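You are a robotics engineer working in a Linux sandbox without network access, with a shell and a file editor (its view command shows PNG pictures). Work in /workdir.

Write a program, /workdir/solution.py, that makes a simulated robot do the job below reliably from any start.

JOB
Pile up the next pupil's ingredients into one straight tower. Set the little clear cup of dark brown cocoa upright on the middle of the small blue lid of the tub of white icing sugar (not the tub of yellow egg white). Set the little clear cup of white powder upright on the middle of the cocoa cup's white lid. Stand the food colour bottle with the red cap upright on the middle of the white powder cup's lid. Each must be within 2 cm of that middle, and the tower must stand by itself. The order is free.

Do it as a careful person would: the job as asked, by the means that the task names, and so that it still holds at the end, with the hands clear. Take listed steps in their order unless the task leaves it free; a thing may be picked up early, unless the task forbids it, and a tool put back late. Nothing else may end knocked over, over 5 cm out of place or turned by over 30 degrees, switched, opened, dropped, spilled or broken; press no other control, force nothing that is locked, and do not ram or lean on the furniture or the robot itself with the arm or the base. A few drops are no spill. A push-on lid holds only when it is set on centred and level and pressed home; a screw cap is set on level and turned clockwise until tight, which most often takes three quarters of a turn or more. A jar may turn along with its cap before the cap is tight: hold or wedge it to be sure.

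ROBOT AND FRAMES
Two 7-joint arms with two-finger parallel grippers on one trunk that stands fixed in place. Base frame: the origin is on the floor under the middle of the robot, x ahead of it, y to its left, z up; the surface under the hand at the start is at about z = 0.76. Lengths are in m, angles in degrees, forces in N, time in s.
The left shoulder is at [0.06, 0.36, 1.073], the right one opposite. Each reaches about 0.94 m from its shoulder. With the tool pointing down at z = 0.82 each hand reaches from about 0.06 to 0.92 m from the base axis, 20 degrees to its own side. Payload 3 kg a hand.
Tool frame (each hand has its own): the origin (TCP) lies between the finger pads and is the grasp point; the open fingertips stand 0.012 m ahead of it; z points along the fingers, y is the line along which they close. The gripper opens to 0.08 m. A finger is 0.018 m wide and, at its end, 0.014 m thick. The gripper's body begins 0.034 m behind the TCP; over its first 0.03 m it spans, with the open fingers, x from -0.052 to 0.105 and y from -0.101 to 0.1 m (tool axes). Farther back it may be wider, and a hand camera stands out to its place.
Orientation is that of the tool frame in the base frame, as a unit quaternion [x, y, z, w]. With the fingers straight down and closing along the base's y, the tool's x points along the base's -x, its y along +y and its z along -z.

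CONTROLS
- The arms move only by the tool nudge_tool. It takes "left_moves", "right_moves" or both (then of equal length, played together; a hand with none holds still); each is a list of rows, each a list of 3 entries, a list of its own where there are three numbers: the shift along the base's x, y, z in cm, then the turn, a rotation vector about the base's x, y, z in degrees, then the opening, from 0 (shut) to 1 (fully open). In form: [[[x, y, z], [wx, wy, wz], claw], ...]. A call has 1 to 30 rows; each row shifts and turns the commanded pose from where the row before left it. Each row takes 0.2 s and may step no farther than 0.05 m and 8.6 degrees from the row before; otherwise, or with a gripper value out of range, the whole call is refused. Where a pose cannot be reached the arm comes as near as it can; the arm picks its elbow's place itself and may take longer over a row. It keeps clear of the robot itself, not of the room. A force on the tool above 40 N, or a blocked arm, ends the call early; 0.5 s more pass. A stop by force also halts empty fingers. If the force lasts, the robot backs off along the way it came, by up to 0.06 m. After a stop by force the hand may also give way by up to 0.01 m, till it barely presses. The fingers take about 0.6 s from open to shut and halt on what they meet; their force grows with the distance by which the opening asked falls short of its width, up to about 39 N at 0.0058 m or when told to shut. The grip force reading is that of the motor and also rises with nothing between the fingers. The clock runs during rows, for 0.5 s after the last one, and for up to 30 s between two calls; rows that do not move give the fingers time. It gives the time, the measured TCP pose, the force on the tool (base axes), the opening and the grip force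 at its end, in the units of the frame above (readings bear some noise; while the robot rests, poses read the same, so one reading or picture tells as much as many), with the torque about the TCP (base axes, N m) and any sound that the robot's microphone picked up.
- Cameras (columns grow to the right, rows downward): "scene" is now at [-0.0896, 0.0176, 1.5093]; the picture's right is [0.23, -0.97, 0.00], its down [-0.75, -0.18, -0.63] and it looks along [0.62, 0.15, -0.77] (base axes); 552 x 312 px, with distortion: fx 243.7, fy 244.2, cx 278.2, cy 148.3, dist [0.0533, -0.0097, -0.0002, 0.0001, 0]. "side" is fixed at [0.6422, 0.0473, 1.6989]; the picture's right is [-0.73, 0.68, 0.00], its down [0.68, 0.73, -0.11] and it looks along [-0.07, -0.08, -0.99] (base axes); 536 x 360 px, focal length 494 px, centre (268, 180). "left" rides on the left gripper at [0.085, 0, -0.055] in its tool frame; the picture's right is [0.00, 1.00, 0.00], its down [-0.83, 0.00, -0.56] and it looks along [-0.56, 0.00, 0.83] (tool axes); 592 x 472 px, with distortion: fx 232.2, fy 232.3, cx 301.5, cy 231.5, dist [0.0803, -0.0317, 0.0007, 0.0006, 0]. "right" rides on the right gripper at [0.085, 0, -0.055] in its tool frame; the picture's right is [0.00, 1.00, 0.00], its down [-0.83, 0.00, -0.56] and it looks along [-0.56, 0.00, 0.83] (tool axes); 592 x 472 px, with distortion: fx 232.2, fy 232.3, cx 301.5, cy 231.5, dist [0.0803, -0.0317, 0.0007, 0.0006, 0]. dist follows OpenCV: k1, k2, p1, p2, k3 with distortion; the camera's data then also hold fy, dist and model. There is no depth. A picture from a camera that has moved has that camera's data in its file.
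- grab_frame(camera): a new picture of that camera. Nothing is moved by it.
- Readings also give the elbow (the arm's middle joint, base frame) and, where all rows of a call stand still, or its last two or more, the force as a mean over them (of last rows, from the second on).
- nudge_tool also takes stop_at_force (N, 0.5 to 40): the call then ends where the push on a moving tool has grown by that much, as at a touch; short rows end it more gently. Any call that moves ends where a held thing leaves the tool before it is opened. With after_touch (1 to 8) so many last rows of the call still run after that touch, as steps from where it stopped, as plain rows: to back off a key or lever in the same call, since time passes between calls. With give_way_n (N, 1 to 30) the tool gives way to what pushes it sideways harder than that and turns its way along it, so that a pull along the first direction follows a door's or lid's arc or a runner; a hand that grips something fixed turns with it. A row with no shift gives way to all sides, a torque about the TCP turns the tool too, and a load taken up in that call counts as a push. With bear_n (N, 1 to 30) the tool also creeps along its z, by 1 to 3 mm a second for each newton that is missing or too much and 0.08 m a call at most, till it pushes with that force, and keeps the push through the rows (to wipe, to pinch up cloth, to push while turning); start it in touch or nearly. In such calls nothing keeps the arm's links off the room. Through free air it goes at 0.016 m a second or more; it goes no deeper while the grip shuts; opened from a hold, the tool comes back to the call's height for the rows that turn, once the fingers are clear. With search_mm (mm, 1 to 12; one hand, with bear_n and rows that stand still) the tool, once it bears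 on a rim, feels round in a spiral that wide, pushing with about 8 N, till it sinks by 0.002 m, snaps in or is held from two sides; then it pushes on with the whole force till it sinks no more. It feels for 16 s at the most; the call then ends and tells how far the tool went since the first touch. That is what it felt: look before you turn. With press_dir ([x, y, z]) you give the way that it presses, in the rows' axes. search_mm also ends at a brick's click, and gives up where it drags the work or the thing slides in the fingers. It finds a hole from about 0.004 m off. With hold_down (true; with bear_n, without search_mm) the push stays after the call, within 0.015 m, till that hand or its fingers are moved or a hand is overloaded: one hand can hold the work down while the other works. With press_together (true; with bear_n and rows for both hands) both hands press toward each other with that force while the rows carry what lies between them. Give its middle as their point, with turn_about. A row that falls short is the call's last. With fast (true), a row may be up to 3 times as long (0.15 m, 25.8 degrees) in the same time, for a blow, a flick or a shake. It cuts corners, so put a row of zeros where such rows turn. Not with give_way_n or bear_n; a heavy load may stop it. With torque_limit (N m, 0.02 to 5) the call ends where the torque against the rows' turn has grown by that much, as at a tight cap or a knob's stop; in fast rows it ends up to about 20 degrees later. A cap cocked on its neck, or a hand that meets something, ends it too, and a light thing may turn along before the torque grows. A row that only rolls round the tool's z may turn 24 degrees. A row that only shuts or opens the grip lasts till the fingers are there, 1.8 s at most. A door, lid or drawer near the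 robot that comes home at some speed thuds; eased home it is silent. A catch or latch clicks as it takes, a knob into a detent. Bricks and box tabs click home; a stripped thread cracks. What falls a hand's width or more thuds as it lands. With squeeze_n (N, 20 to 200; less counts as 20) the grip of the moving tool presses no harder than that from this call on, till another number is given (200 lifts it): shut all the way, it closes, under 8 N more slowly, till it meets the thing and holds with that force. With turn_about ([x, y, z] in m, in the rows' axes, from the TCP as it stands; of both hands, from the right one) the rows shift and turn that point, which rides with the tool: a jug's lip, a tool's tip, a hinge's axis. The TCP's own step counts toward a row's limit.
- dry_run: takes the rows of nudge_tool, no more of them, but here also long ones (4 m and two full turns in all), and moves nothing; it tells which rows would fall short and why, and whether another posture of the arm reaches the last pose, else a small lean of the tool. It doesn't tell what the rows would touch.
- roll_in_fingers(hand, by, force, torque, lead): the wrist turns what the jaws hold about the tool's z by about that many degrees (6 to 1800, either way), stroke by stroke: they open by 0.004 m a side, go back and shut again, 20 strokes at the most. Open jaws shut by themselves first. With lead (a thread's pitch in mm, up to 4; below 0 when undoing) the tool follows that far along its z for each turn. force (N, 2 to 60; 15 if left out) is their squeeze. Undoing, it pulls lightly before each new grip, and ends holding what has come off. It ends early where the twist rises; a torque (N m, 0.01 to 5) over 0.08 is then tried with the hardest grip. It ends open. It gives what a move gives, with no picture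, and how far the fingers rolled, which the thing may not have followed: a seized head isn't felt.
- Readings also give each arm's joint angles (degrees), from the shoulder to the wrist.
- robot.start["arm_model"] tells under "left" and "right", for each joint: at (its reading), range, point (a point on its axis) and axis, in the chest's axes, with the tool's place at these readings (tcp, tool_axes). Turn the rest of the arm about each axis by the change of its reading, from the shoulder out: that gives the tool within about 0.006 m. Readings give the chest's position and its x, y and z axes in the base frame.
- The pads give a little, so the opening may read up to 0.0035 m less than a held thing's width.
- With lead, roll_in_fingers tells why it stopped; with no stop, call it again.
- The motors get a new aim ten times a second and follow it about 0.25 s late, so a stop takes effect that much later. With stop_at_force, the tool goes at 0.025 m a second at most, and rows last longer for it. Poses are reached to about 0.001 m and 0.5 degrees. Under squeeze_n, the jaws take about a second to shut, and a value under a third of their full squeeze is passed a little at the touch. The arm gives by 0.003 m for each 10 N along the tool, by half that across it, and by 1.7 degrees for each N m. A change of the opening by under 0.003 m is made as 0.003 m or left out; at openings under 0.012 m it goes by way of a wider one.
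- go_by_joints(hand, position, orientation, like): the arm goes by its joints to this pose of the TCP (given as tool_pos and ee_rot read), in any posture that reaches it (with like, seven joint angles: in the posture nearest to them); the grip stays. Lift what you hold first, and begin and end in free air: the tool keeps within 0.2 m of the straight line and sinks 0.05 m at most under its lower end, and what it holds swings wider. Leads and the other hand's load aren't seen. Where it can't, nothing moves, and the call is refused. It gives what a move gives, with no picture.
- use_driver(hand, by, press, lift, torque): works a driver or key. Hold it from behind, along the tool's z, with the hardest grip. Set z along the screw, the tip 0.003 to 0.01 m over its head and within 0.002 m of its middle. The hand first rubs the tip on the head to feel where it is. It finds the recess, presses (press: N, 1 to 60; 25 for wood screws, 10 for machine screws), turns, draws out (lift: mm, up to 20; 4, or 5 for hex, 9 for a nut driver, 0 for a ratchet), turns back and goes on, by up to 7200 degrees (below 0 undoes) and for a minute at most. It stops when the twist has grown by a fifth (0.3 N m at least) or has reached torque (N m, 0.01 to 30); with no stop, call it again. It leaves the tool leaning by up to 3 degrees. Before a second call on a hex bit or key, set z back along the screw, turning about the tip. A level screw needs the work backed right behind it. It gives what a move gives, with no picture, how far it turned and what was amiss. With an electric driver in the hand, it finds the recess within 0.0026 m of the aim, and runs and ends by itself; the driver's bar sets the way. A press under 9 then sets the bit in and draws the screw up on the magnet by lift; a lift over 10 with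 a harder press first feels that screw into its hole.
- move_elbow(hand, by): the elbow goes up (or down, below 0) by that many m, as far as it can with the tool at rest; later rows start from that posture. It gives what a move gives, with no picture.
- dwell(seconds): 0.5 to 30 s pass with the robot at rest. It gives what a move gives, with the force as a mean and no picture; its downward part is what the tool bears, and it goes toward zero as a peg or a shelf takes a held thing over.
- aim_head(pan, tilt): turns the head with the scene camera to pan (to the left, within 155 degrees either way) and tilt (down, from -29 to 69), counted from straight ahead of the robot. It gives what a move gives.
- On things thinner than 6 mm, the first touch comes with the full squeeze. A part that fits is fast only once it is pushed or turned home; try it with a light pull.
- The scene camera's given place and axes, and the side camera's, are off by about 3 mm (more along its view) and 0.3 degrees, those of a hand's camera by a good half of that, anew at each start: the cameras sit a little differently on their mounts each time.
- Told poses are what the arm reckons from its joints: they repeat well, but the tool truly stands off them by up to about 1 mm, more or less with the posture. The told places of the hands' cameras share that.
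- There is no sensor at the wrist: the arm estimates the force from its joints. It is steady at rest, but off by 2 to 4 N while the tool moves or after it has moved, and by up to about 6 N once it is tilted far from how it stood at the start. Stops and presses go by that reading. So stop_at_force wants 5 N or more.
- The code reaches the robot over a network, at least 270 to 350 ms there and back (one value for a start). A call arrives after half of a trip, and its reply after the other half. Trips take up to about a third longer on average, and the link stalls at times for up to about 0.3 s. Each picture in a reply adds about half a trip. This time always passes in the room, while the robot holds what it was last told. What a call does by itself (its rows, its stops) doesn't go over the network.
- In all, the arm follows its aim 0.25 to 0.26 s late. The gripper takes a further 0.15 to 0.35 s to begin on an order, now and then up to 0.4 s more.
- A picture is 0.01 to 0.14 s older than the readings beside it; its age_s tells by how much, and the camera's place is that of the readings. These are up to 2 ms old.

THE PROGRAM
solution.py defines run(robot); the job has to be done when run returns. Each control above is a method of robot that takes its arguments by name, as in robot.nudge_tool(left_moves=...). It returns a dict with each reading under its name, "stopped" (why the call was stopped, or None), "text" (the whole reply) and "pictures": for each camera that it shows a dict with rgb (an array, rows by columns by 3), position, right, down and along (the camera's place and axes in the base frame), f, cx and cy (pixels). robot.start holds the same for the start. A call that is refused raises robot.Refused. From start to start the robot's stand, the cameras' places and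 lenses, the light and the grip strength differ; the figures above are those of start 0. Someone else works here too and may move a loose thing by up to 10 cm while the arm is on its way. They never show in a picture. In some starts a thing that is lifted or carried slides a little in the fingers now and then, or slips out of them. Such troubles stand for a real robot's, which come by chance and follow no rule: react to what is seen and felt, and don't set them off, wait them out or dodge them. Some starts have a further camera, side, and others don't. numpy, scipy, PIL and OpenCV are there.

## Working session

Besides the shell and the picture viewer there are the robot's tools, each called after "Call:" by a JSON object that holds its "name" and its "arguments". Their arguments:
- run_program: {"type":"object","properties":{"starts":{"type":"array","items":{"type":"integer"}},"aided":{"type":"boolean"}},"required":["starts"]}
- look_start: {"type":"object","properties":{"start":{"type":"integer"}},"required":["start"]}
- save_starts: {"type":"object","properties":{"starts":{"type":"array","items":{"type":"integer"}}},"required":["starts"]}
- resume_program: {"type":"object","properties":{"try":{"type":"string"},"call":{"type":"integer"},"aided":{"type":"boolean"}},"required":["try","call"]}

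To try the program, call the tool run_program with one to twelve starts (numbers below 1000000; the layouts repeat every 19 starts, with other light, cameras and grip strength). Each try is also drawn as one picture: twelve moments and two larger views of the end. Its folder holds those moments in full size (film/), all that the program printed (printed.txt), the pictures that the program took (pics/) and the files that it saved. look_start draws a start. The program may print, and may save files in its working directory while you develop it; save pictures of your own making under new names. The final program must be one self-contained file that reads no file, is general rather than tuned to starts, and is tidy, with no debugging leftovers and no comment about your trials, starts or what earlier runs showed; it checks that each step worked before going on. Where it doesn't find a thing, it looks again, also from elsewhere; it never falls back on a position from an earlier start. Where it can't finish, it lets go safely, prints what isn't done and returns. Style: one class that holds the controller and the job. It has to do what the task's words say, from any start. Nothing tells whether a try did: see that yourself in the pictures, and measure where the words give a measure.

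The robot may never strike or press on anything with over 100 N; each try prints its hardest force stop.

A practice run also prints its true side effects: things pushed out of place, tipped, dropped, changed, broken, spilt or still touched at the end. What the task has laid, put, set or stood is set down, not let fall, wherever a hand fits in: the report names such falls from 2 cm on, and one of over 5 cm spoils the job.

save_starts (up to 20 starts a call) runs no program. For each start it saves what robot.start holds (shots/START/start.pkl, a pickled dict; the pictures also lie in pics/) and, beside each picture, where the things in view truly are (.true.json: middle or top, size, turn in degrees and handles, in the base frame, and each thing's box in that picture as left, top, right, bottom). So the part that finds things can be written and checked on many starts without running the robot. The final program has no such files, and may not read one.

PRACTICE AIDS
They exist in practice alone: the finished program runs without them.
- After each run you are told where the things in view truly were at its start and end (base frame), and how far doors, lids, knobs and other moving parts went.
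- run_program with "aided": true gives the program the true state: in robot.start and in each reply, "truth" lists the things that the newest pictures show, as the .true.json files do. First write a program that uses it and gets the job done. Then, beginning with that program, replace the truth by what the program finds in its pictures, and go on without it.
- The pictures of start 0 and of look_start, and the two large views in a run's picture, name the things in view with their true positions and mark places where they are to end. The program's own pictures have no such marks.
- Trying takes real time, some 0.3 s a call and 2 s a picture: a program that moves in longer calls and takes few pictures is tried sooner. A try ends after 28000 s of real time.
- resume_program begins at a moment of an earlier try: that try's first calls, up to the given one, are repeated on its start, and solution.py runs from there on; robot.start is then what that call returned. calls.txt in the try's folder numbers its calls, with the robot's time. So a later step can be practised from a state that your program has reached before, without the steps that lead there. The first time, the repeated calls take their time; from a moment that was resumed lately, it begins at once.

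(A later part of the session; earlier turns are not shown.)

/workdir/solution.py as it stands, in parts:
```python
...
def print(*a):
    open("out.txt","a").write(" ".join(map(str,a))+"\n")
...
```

Call:
{"name": "run_program", "arguments": {"starts": [2,103,104], "aided": true}}

```text
start 2: the program ran to its end; ended at 27 s after 15 calls; force stops 0; side effects: colour red tipped; colour red was dropped, not set down; picture: runs/005_start2/film.png
truly, at the start (base frame, m): cocoa portion cup middle [0.8, 0.1, 0.774], turned -90.0 degrees; small blue lid middle [0.62, 0.05, 0.818], turned -90.0 degrees; cream of tartar portion cup middle [0.82, -0.05, 0.774], turned -90.0 degrees; white lid middle [0.8, 0.1, 0.789], turned -90.0 degrees; red food colour bottle middle [0.65, -0.12, 0.801], turned -90.0 degrees; white lid middle [0.82, -0.05, 0.789], turned -90.0 degrees; clamshell lid middle [0.733, 0.425, 1.026], turned to 180.0 degrees (shut 0.0, open 180.0); paper gift bag middle [0.74, 0.431, 0.894]; lid middle [0.65, -0.12, 0.838], turned -90.0 degrees; piping template sheet middle [0.757, 0.434, 0.897], its own corners [[0.722, 0.517, 0.76], [0.789, 0.35, 0.76], [0.781, 0.347, 1.036], [0.713, 0.514, 1.036]], 15% lying open; clear clamshell box middle [0.736, 0.426, 0.846], turned 112.0 degrees; icing sugar tub middle [0.62, 0.05, 0.788], turned -90.0 degrees; dial middle [0.72, -0.27, 0.808], turned to 0.0 degrees (shut 0.0, open 355.0); kitchen timer middle [0.72, -0.27, 0.777], turned -100.0 degrees; sponge middle [0.67, -0.49, 0.776]; clamshell lid middle [0.944, 0.387, 1.063], turned to 180.0 degrees (shut 0.0, open 180.0)
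truly, at the end (base frame, m): cocoa portion cup middle [0.8, 0.1, 0.774], turned -90.0 degrees; small blue lid middle [0.62, 0.05, 0.818], turned -90.0 degrees; cream of tartar portion cup middle [0.82, -0.05, 0.774], turned -90.0 degrees; white lid middle [0.8, 0.1, 0.789], turned -90.0 degrees; red food colour bottle middle [0.595, -0.094, 0.776], turned -130.0 degrees; white lid middle [0.82, -0.05, 0.789], turned -90.0 degrees; lid middle [0.567, -0.07, 0.776], turned -130.0 degrees; icing sugar tub middle [0.62, 0.05, 0.788], turned -90.0 degrees; clamshell lid middle [0.733, 0.425, 1.026], turned to 180.0 degrees (shut 0.0, open 180.0); dial middle [0.72, -0.27, 0.808], turned to 0.0 degrees (shut 0.0, open 355.0); kitchen timer middle [0.72, -0.27, 0.777], turned -100.0 degrees; paper gift bag middle [0.74, 0.431, 0.894]; piping template sheet middle [0.757, 0.434, 0.897], its own corners [[0.722, 0.517, 0.76], [0.789, 0.35, 0.76], [0.781, 0.347, 1.036], [0.713, 0.514, 1.036]], 15% lying open; clear clamshell box middle [0.736, 0.426, 0.846], turned 112.0 degrees; lid middle [0.84, -0.305, 0.838], turned -82.0 degrees; green food colour bottle middle [0.84, -0.305, 0.801], turned -82.0 degrees
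truly, parts that move: clamshell lid turns from 0 (shut) to 180 (open) degrees: 180 at the start, 180 to 180 on the way, 180 at the end; dial turns from 0 (shut) to 355 (open) degrees: 0 at the start, 0 to 0 on the way, 0 at the end; clamshell lid turns from 0 (shut) to 180 (open) degrees: 180 at the start, 180 to 180 on the way, 180 at the end; clamshell lid turns from 0 (shut) to 180 (open) degrees: 180 at the start, 180 to 180 on the way, 180 at the end
done

start 103: the program ran to its end; ended at 204 s after 112 calls; force stops 0; side effects: colour red tipped; colour red was dropped, not set down; picture: runs/005_start103/film.png
truly, at the start (base frame, m): cocoa portion cup middle [0.75, 0.05, 0.774], turned -90.0 degrees; small blue lid middle [0.57, 0.0, 0.818], turned -90.0 degrees; cream of tartar portion cup middle [0.77, -0.1, 0.774], turned -90.0 degrees; white lid middle [0.75, 0.05, 0.789], turned -90.0 degrees; red food colour bottle middle [0.6, -0.17, 0.801], turned -90.0 degrees; white lid middle [0.77, -0.1, 0.789], turned -90.0 degrees; clamshell lid middle [0.684, 0.375, 1.026], turned to 180.0 degrees (shut 0.0, open 180.0); paper gift bag middle [0.69, 0.381, 0.894]; piping template sheet middle [0.707, 0.384, 0.897], its own corners [[0.672, 0.467, 0.76], [0.739, 0.3, 0.76], [0.731, 0.297, 1.036], [0.663, 0.464, 1.036]], 15% lying open; lid middle [0.6, -0.17, 0.838], turned -90.0 degrees; clamshell lid middle [0.894, 0.337, 1.063], turned to 180.0 degrees (shut 0.0, open 180.0); paper gift bag middle [0.901, 0.341, 0.937]; dial middle [0.67, -0.32, 0.808], turned to 0.0 degrees (shut 0.0, open 355.0); piping template sheet middle [0.918, 0.343, 0.938], its own corners [[0.896, 0.43, 0.801], [0.939, 0.255, 0.801], [0.93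, 0.253, 1.076], [0.886, 0.428, 1.076]], 15% lying open; kitchen timer middle [0.67, -0.32, 0.777], turned -100.0 degrees; icing sugar tub middle [0.57, 0.0, 0.788], turned -90.0 degrees
truly, at the end (base frame, m): cocoa portion cup middle [0.75, 0.05, 0.774], turned -90.0 degrees; small blue lid middle [0.57, 0.0, 0.818], turned -90.0 degrees; cream of tartar portion cup middle [0.77, -0.1, 0.774], turned -90.0 degrees; white lid middle [0.75, 0.05, 0.789], turned -90.0 degrees; red food colour bottle middle [0.589, -0.172, 0.776], turned -120.0 degrees; white lid middle [0.77, -0.1, 0.789], turned -90.0 degrees; clamshell lid middle [0.684, 0.375, 1.026], turned to 180.0 degrees (shut 0.0, open 180.0); lid middle [0.621, -0.191, 0.776], turned -120.0 degrees; dial middle [0.67, -0.32, 0.808], turned to 0.0 degrees (shut 0.0, open 355.0); kitchen timer middle [0.67, -0.32, 0.777], turned -100.0 degrees; paper gift bag middle [0.69, 0.381, 0.894]; piping template sheet middle [0.707, 0.384, 0.897], its own corners [[0.672, 0.467, 0.76], [0.739, 0.3, 0.76], [0.731, 0.297, 1.036], [0.663, 0.464, 1.036]], 15% lying open; icing sugar tub middle [0.57, 0.0, 0.788], turned -90.0 degrees; clamshell lid middle [0.894, 0.337, 1.063], turned to 180.0 degrees (shut 0.0, open 180.0); lid middle [0.79, -0.355, 0.838], turned -82.0 degrees; green food colour bottle middle [0.79, -0.355, 0.801], turned -82.0 degrees
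truly, parts that move: clamshell lid turns from 0 (shut) to 180 (open) degrees: 180 at the start, 180 to 180 on the way, 180 at the end; clamshell lid turns from 0 (shut) to 180 (open) degrees: 180 at the start, 180 to 180 on the way, 180 at the end; dial turns from 0 (shut) to 355 (open) degrees: 0 at the start, 0 to 0 on the way, 0 at the end
done

start 104: the program ran to its end; ended at 224 s after 116 calls; force stops 0; side effects: colour red tipped; picture: runs/005_start104/film.png
truly, at the start (base frame, m): cocoa portion cup middle [0.7, 0.1, 0.774], turned -90.0 degrees; small blue lid middle [0.52, 0.05, 0.818], turned -90.0 degrees; cream of tartar portion cup middle [0.72, -0.05, 0.774], turned -90.0 degrees; white lid middle [0.7, 0.1, 0.789], turned -90.0 degrees; red food colour bottle middle [0.55, -0.12, 0.801], turned -90.0 degrees; white lid middle [0.72, -0.05, 0.789], turned -90.0 degrees; clamshell lid middle [0.634, 0.425, 1.026], turned to 180.0 degrees (shut 0.0, open 180.0); dial middle [0.62, -0.27, 0.808], turned to 0.0 degrees (shut 0.0, open 355.0); lid middle [0.74, -0.305, 0.838], turned -82.0 degrees; kitchen timer middle [0.62, -0.27, 0.777], turned -100.0 degrees; paper gift bag middle [0.64, 0.431, 0.894]; piping template sheet middle [0.657, 0.434, 0.897], its own corners [[0.622, 0.517, 0.76], [0.689, 0.35, 0.76], [0.681, 0.347, 1.036], [0.613, 0.514, 1.036]], 15% lying open; lid middle [0.55, -0.12, 0.838], turned -90.0 degrees; green food colour bottle middle [0.74, -0.305, 0.801], turned -82.0 degrees; lid middle [0.8, -0.25, 0.838], turned -74.0 degrees; lid middle [0.8, -0.305, 0.838], turned -66.0 degrees
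truly, at the end (base frame, m): cocoa portion cup middle [0.7, 0.1, 0.774], turned -90.0 degrees; small blue lid middle [0.52, 0.05, 0.818], turned -90.0 degrees; cream of tartar portion cup middle [0.72, -0.05, 0.774], turned -90.0 degrees; white lid middle [0.7, 0.1, 0.789], turned -90.0 degrees; red food colour bottle middle [0.542, -0.131, 0.776], turned -71.0 degrees; white lid middle [0.72, -0.05, 0.789], turned -90.0 degrees; lid middle [0.577, -0.119, 0.776], turned -71.0 degrees; clamshell lid middle [0.634, 0.425, 1.026], turned to 180.0 degrees (shut 0.0, open 180.0); dial middle [0.62, -0.27, 0.808], turned to 0.0 degrees (shut 0.0, open 355.0); kitchen timer middle [0.62, -0.27, 0.777], turned -100.0 degrees; icing sugar tub middle [0.52, 0.05, 0.788], turned -90.0 degrees; paper gift bag middle [0.64, 0.431, 0.894]; piping template sheet middle [0.657, 0.434, 0.897], its own corners [[0.622, 0.517, 0.76], [0.689, 0.35, 0.76], [0.681, 0.347, 1.036], [0.613, 0.514, 1.036]], 15% lying open; lid middle [0.74, -0.305, 0.838], turned -82.0 degrees; paper gift bag middle [0.851, 0.391, 0.937]; green food colour bottle middle [0.74, -0.305, 0.801], turned -82.0 degrees
truly, parts that move: clamshell lid turns from 0 (shut) to 180 (open) degrees: 180 at the start, 180 to 180 on the way, 180 at the end; dial turns from 0 (shut) to 355 (open) degrees: 0 at the start, 0 to 0 on the way, 0 at the end
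done
```

```bash
cd /workdir; for d in runs/005_*; do echo "== $d"; python3 - $d/out.txt <<'E'
import sys,re
line=''
for l in open(sys.argv[1]):
    m=re.match(r'(grip\d|lift|rise|carry|back) .* w (\S+) (\S+) rel \[(.*)\] tilt (\d+) foot (\S+)',l)
    if m:
        if m[1].startswith('grip'): print(line);line=f'{m[1]} w{m[2]} g{m[3]}'
        line+=f' | {m[1][:2]} {m[4].split()[-1]} t{m[5]}'+(' LOST' if float(m[3])<8 else '')
    elif 'TIPPED' in l or 'LYING' in l or 'MOVED' in l: print(line);line='';print(l.strip()[:200])
E
done
```

```text
== runs/005_start103

grip0 w0.0192 g18.4 | gr -39. t0 | li -38. t0 | ri -39. t0 | ca -38. t0 | ba -38. t0
grip1 w0.019 g36.8 | gr -38. t0 | li -38. t0 | ri -39. t0 | ca -39. t0 | ba -39. t0
grip0 w0.0192 g18.8 | gr -38. t0 | li -39. t0 | ri -38. t0 | ca -38. t0 | ba -38. t0
grip1 w0.019 g37.2 | gr -38. t1 | li -38. t1 | ri -38. t1 | ca -39. t1 | ba -39. t1
grip0 w0.0192 g18.2 | gr -38. t1 | li -38. t1 | ri -38. t1 | ca -39. t1 | ba -38. t1
grip1 w0.019 g36.7 | gr -38. t0 | li -38. t0 | ri -39. t0 | ca -39. t0 | ba -39. t0
grip0 w0.0192 g18.0 | gr -38. t0 | li -38. t1 | ri -38. t1 | ca -38. t1 | ba -38. t0
grip1 w0.019 g36.6 | gr -38. t1 | li -38. t1 | ri -177. t15
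grip0 w0.019 g18.1 | gr -38. t0 | li -39. t0 | ri -39. t0 | ca -38. t0 | ba -38. t0
grip1 w0.019 g37.0 | gr -38. t1 | li -39. t1 | ri -38. t1 | ca -39. t1 | ba -39. t1
!!MOVED red food colour bottle [0.605, -0.181, 0.802] -> [0.605, -0.181, 0.831] 0 t 185.5 [0.6495, 0.2524, 1.0626] [0.6051, -0.1814, 0.8694]

!!MOVED red food colour bottle [0.605, -0.181, 0.831] -> [0.579, -0.166, 0.848] 55 t 188.5 [0.6493, 0.2524, 1.0629] [0.6063, -0.1819, 0.8697]

!!MOVED red food colour bottle [0.579, -0.166, 0.848] -> [0.578, -0.165, 0.803] 55 t 189.7 [0.6493, 0.2523, 1.0629] [0.6055, -0.1811, 0.8249]

!!MOVED red food colour bottle [0.578, -0.165, 0.803] -> [0.589, -0.172, 0.776] 90 t 191.5 [0.6494, 0.2523, 1.0629] [0.6057, -0.1814, 0.8245]

LYING {'name': 'red food colour bottle', 'centre': [0.589, -0.172, 0.776], 'size': [0.032, 0.032, 0.083], 'yaw': -120.0, 'tilt': 90, 'foot_top_z': [0.758, 0.794]}
== runs/005_start104

grip0 w0.0192 g19.8 | gr -38. t0 | li -38. t0 | ri -38. t0 | ca -39. t0 | ba -38. t0
grip1 w0.019 g32.5 | gr -39. t0 | li -39. t0 | ri -39. t0 | ca -39. t0 | ba -39. t0
grip0 w0.0192 g19.8 | gr -38. t0 | li -38. t0 | ri -38. t0 | ca -38. t0 | ba -39. t0
grip1 w0.019 g33.0 | gr -39. t0 | li -39. t0 | ri -39. t0 | ca -39. t0 | ba -39. t0
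grip0 w0.0192 g20.2 | gr -38. t0 | li -39. t0 | ri -39. t0 | ca -38. t0 | ba -39. t0
grip1 w0.019 g33.2 | gr -39. t1 | li -40. t1 | ri -39. t1 | ca -39. t1 | ba -39. t1
grip0 w0.0192 g19.8 | gr -38. t1 | li -39. t1 | ri -39. t1 | ca -39. t1 | ba -38. t1
grip1 w0.019 g32.9 | gr -38. t1 | li -39. t1 | ri -39. t1 | ca -39. t1 | ba -39. t1
grip0 w0.0192 g19.2 | gr -39. t1 | li -39. t1 | ri -40. t1 | ca -39. t1 | ba -39. t1
grip1 w0.019 g33.4 | gr -39. t1 | li -38. t1 | ri -39. t1 | ca -39. t1 | ba -39. t1
!!MOVED red food colour bottle [0.557, -0.125, 0.802] -> [0.556, -0.126, 0.831] 1 t 203.5 [0.6445, 0.2541, 1.0603] [0.5587, -0.1257, 0.8694]

!!MOVED red food colour bottle [0.556, -0.126, 0.831] -> [0.528, -0.135, 0.849] 55 t 206.1 [0.6444, 0.254, 1.0603] [0.5588, -0.1252, 0.8697]

!!MOVED red food colour bottle [0.528, -0.135, 0.849] -> [0.529, -0.136, 0.805] 55 t 207.4 [0.6441, 0.254, 1.0606] [0.5593, -0.1253, 0.8255]

!!MOVED red food colour bottle [0.529, -0.136, 0.805] -> [0.542, -0.131, 0.776] 90 t 209.3 [0.6443, 0.254, 1.0604] [0.5591, -0.1255, 0.825]

LYING {'name': 'red food colour bottle', 'centre': [0.542, -0.131, 0.776], 'size': [0.032, 0.032, 0.083], 'yaw': -71.0, 'tilt': 90, 'foot_top_z': [0.756, 0.796]}
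== runs/005_start2

grip0 w0.0192 g17.9 | gr -38. t1 | li -51. t1 | ri -194. t90 LOST
TIPPED

LYING {'name': 'red food colour bottle', 'centre': [0.595, -0.094, 0.776], 'size': [0.032, 0.032, 0.083], 'yaw': -130.0, 'tilt': 90, 'foot_top_z': [0.759, 0.793]}
```

```bash
cd /workdir && ls && cat aided1.py && cat data.py mont.py logmont.py runmont.py
```

```text
aided1.py
data.py
lib0.py
logmont.py
mont.py
pics
runmont.py
runs
shots
solution.py
start0
summ.py
t1.py
v
zoom.py
import numpy as np, pickle
from scipy.spatial.transform import Rotation as Rot
R0=Rot.from_quat([0,1,0,0])
SH={'left':np.array([.06,.36]),'right':np.array([.06,-.36])}
def ori(yaw,tilt): return Rot.from_euler('z',yaw,degrees=True)*Rot.from_euler('y',-tilt,degrees=True)*R0
CO,CR,BO,TU='cocoa portion cup','cream of tartar portion cup','red food colour bottle','small blue lid'
class X:
    def __init__(s,r):
        s.r=r;s.st=dict(r.start);s.claw={'left':1.,'right':1.};s.T={};s.log=[];s.held=None;s.up(r.start)
        s.cmd={h:s.pose(h) for h in SH}
    def up(s,rep):
        s.st.update(rep)
        for t in rep.get('truth',[]) or []:
            n=t['name']
            if n in('lid','white lid','paper gift bag','piping template sheet','clamshell lid','clear clamshell box'): continue
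            if n in s.T and n!=s.held and np.linalg.norm(np.subtract(t['centre'],s.T[n]['centre']))>.004:
                print('  !!MOVED',n,s.T[n]['centre'],'->',t['centre'],t.get('tilt'),'t',s.st['time'],s.st['left_tool_pos'],s.st['right_tool_pos'])
            s.T[n]=t
        return rep
    def pose(s,h): return np.array(s.st[h+'_tool_pos']),Rot.from_quat(s.st[h+'_ee_rot'])
    def rows(s,h,p,R,step):
        p0,Q=s.cmd[h];R=Q if R is None else R
        d=np.array(p)-p0;w=(R*Q.inv()).as_rotvec(degrees=True)
        n=max(1,int(np.ceil(max(np.linalg.norm(d)/step,np.linalg.norm(w)/7))))
        s.cmd[h]=(np.array(p,float),R)
        return [[list(d*100/n),list(w/n),s.claw[h]]]*n
    def send(s,h,rows,tag,**k):
        rep=s.up(s.r.nudge_tool(**{h+'_moves':rows},**k))
        if rep['stopped']: s.cmd[h]=s.pose(h)
        rel=''
        if s.held:
            p,R=s.pose(h);t=s.T[s.held];rel=f"rel {np.round((np.array(t['centre'])-p)*1000)} tilt {t['tilt']} foot {t['foot_top_z'][0]}"
        print(tag,h[0],rep['time'],rep[h+'_tool_pos'],'F',rep[h+'_contact_force'],'w',rep[h+'_gripper_width'],rep[h+'_grasp_force'],rel,(rep['stopped'] or '')[:70])
        return rep
    def go(s,h,p,R=None,step=.045,tag='go',**k): return s.send(h,s.rows(h,p,R,step),tag,**k)
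    def grip(s,h,cs,tag,**k):
        s.claw[h]=cs[-1];return s.send(h,[[[0,0,0],[0,0,0],c] for c in cs],tag,**k)
    def pic(s,c,tag):
        rep=s.up(s.r.grab_frame(camera=c));s.log.append(dict(tag=tag,cam=c,pic=rep['pictures'][c],truth=dict(s.T),st={k:v for k,v in s.st.items() if k not in('pictures','truth','text')}));return rep
    def park(s,h): s.go(h,[.38,SH[h][1]*1.08,1.08],ori(0,0),tag='park')
def run(robot):
    x=X(robot)
    try: job(x)
    finally: pickle.dump(x.log,open('log.pkl','wb'))
def job(x):
    print(list(x.st['pictures']))
    p,_=x.pose('left')
    x.send('left',x.rows('left',[.45,p[1],1.08],None,.045)+x.rows('left',[.38,.39,1.08],ori(0,0),.045),'park')
    x.go('right',[.56,-.08,1.07],ori(10,0));x.pic('right','survey')
    mid=(np.array(x.T[CO]['centre'])+x.T[CR]['centre'])/2
    x.go('right',[mid[0]-.19,mid[1]-.1,.93],ori(20,10));x.pic('right','low')
    last='right';top=.819
    for name,gz,ht in [(CO,.0178,.030),(CR,.0178,.030),(BO,.080,.086)]:
      for attempt in range(5):
        c=np.array(x.T[name]['centre']);h=min(SH,key=lambda h:np.linalg.norm(c[:2]-SH[h]))
        if x.T[name]['tilt']>10: print('TIPPED');x.pic(last,'tipped');return
        if h!=last: x.park(last)
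        last=h
        v=c[:2]-SH[h];d=np.linalg.norm(v);yaw=np.degrees(np.arctan2(v[1],v[0]));u=v/d
        tilt=float(np.clip((d-.765)/.0035,0,20));R=ori(yaw,tilt);print(name,h,yaw,tilt)
        if attempt==0 or x.pose(h)[0][2]>.95:
            x.go(h,[*(c[:2]-.06*u),.76+ht+.14],R);x.pic(h,name+':A')
            if np.linalg.norm(c-x.T[name]['centre'])>.02: continue
        x.go(h,[*c[:2],.76+ht+.035],R);x.pic(h,name+':B')
        if np.linalg.norm(c-x.T[name]['centre'])>.004: x.go(h,[*c[:2],.97],R);continue
        x.go(h,[*c[:2],.76+gz],R,step=.006,stop_at_force=8);x.pic(h,name+':D')
        if np.linalg.norm(c-x.T[name]['centre'])>.004: x.go(h,[*c[:2],.97],R);continue
        x.held=name
        w0=x.grip(h,[0],'grip',squeeze_n=20)[h+'_gripper_width']
        def lost(rep): return rep['stopped'] or rep[h+'_grasp_force']<8 or rep[h+'_gripper_width']<w0-.004
        rep=x.go(h,[*c[:2],.76+gz+.015],R,step=.005,tag='lift');x.pic(h,name+':F')
        if lost(rep):
            x.grip(h,[1],'open');x.held=None;continue
        zc=max(top,.846 if name!=BO else 0)+gz+.03
        rep=x.go(h,[*c[:2],zc],R,step=.025,tag='rise')
        tub=np.array(x.T[TU]['centre'])
        if not lost(rep): rep=x.go(h,[*tub[:2],zc],R,step=.025,tag='carry')
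        x.pic(h,name+':H')
        if lost(rep):
            x.grip(h,[1],'open');x.held=None;x.go(h,[*x.pose(h)[0][:2],1.02],R);x.pic(h,'lost');continue
        for k in range(2):
            tub=np.array(x.T[TU]['centre']);t=x.T[name];p=x.pose(h)[0];off=p[:2]-t['centre'][:2];hz=p[2]-t['foot_top_z'][0]
            if k==0: x.go(h,[*(tub[:2]+off),top+hz+.008],R,step=.015,tag='near');x.pic(h,name+':I')
        rep=x.go(h,[*(tub[:2]+off),top+hz-.006],R,step=.001,stop_at_force=5,tag='touch')
        w=rep[h+'_gripper_width']/.08
        x.grip(h,[w+.02,w+.02,w+.06],'ease');x.grip(h,[min(1,w+.18),min(1,w+.3)],'open')
        p=x.pose(h)[0]
        x.go(h,[*p[:2],top+ht+.04],R,step=.015,tag='up');x.held=None;x.pic(h,name+':K')
        x.claw[h]=1;top+=ht
        x.go(h,[*(p[:2]-.03*u),max(1.0,top+.08)],R);x.pic(h,name+':L')
        print('RESULT',name,x.T[name]['centre'],x.T[name]['tilt'],x.T[TU]['centre'])
        break
import pickle,glob,json,numpy as np
CO,CR,BO,TU='cocoa portion cup','cream of tartar portion cup','red food colour bottle','small blue lid'
def logs(pat='runs/004_*'):
    for d in sorted(glob.glob(pat)):
        for i,e in enumerate(pickle.load(open(d+'/log.pkl','rb'))):
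            e['id']=d.split('start')[-1]+':'+str(i)+':'+e['tag'][:5]+e['tag'][-2:]+e['cam'][0];yield e
def starts(cams=('left','right')):
    for d in sorted(glob.glob('shots/*'),key=lambda s:int(s.split('/')[1])):
        s=pickle.load(open(d+'/start.pkl','rb'));T={}
        for f in glob.glob(d+'/pics/*.true.json'):
            for t in json.load(open(f))['things']: T[t['name']]=t
        for c in cams:
            if c in s['pictures']: yield dict(id='s'+d.split('/')[1]+c[0],tag='start',cam=c,pic=s['pictures'][c],truth=T,st=s)
import pickle,sys,numpy as np,cv2
def mont(ims,nc,out,labels=None):
    h=max(i.shape[0] for i in ims);w=max(i.shape[1] for i in ims)
    nr=(len(ims)+nc-1)//nc
    M=np.zeros((nr*h,nc*w,3),np.uint8)
    for k,im in enumerate(ims):
        im=im.copy()
        if labels: cv2.putText(im,str(labels[k]),(4,16),0,0.55,(255,255,0),2)
        M[k//nc*h:k//nc*h+im.shape[0],k%nc*w:k%nc*w+im.shape[1]]=im
    cv2.imwrite(out,M[...,::-1])
if __name__=='__main__':
    cam=sys.argv[1];ids=list(map(int,sys.argv[4:]))
    ims=[];lb=[]
    for i in ids:
        s=pickle.load(open(f'shots/{i}/start.pkl','rb'))
        if cam in s['pictures']: ims.append(np.ascontiguousarray(s['pictures'][cam]['rgb']));lb.append(i)
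    mont(ims,int(sys.argv[2]),sys.argv[3],lb)
import sys,pickle,cv2,numpy as np
from mont import mont
out,nc,sc,pat=sys.argv[1],int(sys.argv[2]),float(sys.argv[3]),sys.argv[4].split(',')
ims=[];lb=[]
for d in sys.argv[5:]:
    for e in pickle.load(open(d+'/log.pkl','rb')):
        if any(e['tag'].endswith(p) for p in pat):
            ims.append(cv2.resize(np.ascontiguousarray(e['pic']['rgb']),None,fx=sc,fy=sc,interpolation=cv2.INTER_AREA));lb.append(d[-3:]+' '+e['tag'][:5]+e['tag'][-2:])
mont(ims,nc,out,lb)
import sys,glob,cv2,os
from mont import mont
d=sys.argv[1];out=sys.argv[2];nc=int(sys.argv[3]);sc=float(sys.argv[4])
fs=[]
for n in sys.argv[5:]: fs+=sorted(glob.glob(f'{d}/pics/{int(n):03d}_*.png'))
mont([cv2.resize(cv2.imread(f)[...,::-1],None,fx=sc,fy=sc,interpolation=cv2.INTER_AREA if sc<1 else cv2.INTER_CUBIC) for f in fs],nc,out,[os.path.basename(f) for f in fs])
```

```bash
cd /workdir && ls runs runs/004_start100 shots/0 shots/0/pics v | head -150; cat shots/0/pics/*right*.true.json | head -80
```

```text
runs:
002_start2
003_start2
004_start100
004_start101
004_start102
004_start103
004_start104
004_start105
004_start106
004_start107
005_start103
005_start104
005_start2

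runs/004_start100:
calls.txt
film
film.png
log.pkl
pics
printed.txt
solution.py

shots/0:
pics
start.pkl

shots/0/pics:
000_left.json
000_left.png
000_left.true.json
000_right.json
000_right.png
000_right.true.json
000_scene.json
000_scene.png
000_scene.true.json
000_side.json
000_side.png
000_side.true.json

v:
a.png
b.png
c.png
left_a.png
right_a.png
scene_a.png
scene_b.png
side_a.png
z.png
{"time_s": 0.0, "things": [{"name": "cocoa portion cup", "centre": [0.75, 0.05, 0.774], "size": [0.052, 0.05, 0.028], "yaw": -90.0, "tilt": 0, "foot_top_z": [0.76, 0.788], "box": [512, 219, 544, 242]}, {"name": "small blue lid", "centre": [0.57, 0.0, 0.818], "size": [0.109, 0.109, 0.008], "yaw": -90.0, "tilt": 0, "foot_top_z": [0.814, 0.821], "box": [547, 73, 653, 173]}, {"name": "cream of tartar portion cup", "centre": [0.77, -0.1, 0.774], "size": [0.052, 0.05, 0.028], "yaw": -90.0, "tilt": 0, "foot_top_z": [0.76, 0.788], "box": [423, 229, 448, 246]}, {"name": "white lid", "centre": [0.75, 0.05, 0.789], "size": [0.06, 0.06, 0.005], "yaw": -90.0, "tilt": 0, "foot_top_z": [0.786, 0.791], "box": [519, 224, 560, 252]}, {"name": "red food colour bottle", "centre": [0.6, -0.17, 0.801], "size": [0.032, 0.032, 0.083], "yaw": -90.0, "tilt": 0, "foot_top_z": [0.76, 0.843], "box": [412, 131, 457, 167]}, {"name": "white lid", "centre": [0.77, -0.1, 0.789], "size": [0.06, 0.06, 0.005], "yaw": -90.0, "tilt": 0, "foot_top_z": [0.786, 0.791], "box": [425, 233, 461, 261]}, {"name": "clamshell lid", "centre": [0.684, 0.375, 1.026], "handles": [[0.695, 0.38, 1.101]], "moves": "turns", "axis": [0.37, -0.93, 0.0], "pivot": [0.698, 0.38, 0.932], "now": 180.0, "shut_open": [0.0, 180.0]}, {"name": "paper gift bag", "centre": [0.69, 0.381, 0.894], "corners": [[0.756, 0.296, 0.876], [0.681, 0.482, 0.818], [0.626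, 0.459, 0.934], [0.701, 0.274, 0.895]], "top_z": 1.081}, {"name": "piping template sheet", "centre": [0.707, 0.384, 0.897], "corners": [[0.752, 0.305, 0.828], [0.684, 0.472, 0.828], [0.664, 0.464, 1.012], [0.731, 0.297, 1.012]], "top_z": 1.036, "own_corners": [[0.672, 0.467, 0.76], [0.739, 0.3, 0.76], [0.731, 0.297, 1.036], [0.663, 0.464, 1.036]], "lies_open": 0.15}, {"name": "dial", "centre": [0.67, -0.32, 0.808], "moves": "turns", "axis": [0.0, 0.0, -1.0], "pivot": [0.67, -0.32, 0.799], "now": 0.0, "shut_open": [0.0, 355.0], "box": [299, 179, 341, 221]}, {"name": "lid", "centre": [0.6, -0.17, 0.838], "size": [0.02, 0.02, 0.016], "yaw": -90.0, "tilt": 0, "foot_top_z": [0.83, 0.846], "box": [440, 149, 465, 170]}, {"name": "lid", "centre": [0.79, -0.355, 0.838], "size": [0.02, 0.02, 0.016], "yaw": -82.0, "tilt": 0, "foot_top_z": [0.83, 0.846], "box": [291, 267, 303, 282]}, {"name": "kitchen timer", "centre": [0.67, -0.32, 0.777], "size": [0.062, 0.062, 0.034], "yaw": -100.0, "tilt": 0, "foot_top_z": [0.76, 0.794], "box": [300, 171, 338, 193]}, {"name": "paper gift bag", "centre": [0.901, 0.341, 0.937], "corners": [[0.955, 0.249, 0.879], [0.908, 0.443, 0.978], [0.849, 0.428, 0.899], [0.897, 0.235, 0.938]], "top_z": 1.128, "box": [580, 291, 653, 395]}, {"name": "green food colour bottle", "centre": [0.79, -0.355, 0.801], "size": [0.032, 0.032, 0.083], "yaw": -82.0, "tilt": 0, "foot_top_z": [0.76, 0.843], "box": [288, 240, 306, 271]}, {"name": "lid", "centre": [0.85, -0.355, 0.838], "size": [0.02, 0.02, 0.016], "yaw": -66.0, "tilt": 0, "foot_top_z": [0.83, 0.846], "box": [292, 292, 302, 306]}]}
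```

```bash
cd /workdir && python logmont.py v/a.png 3 1.0 survey,low,:A runs/004_start100 && python logmont.py v/b.png 3 1.0 :B,:D,:F runs/004_start100 && python logmont.py v/c.png 3 1.0 :H,:I,:K,:L runs/004_start100
```

```text
(no output)
```

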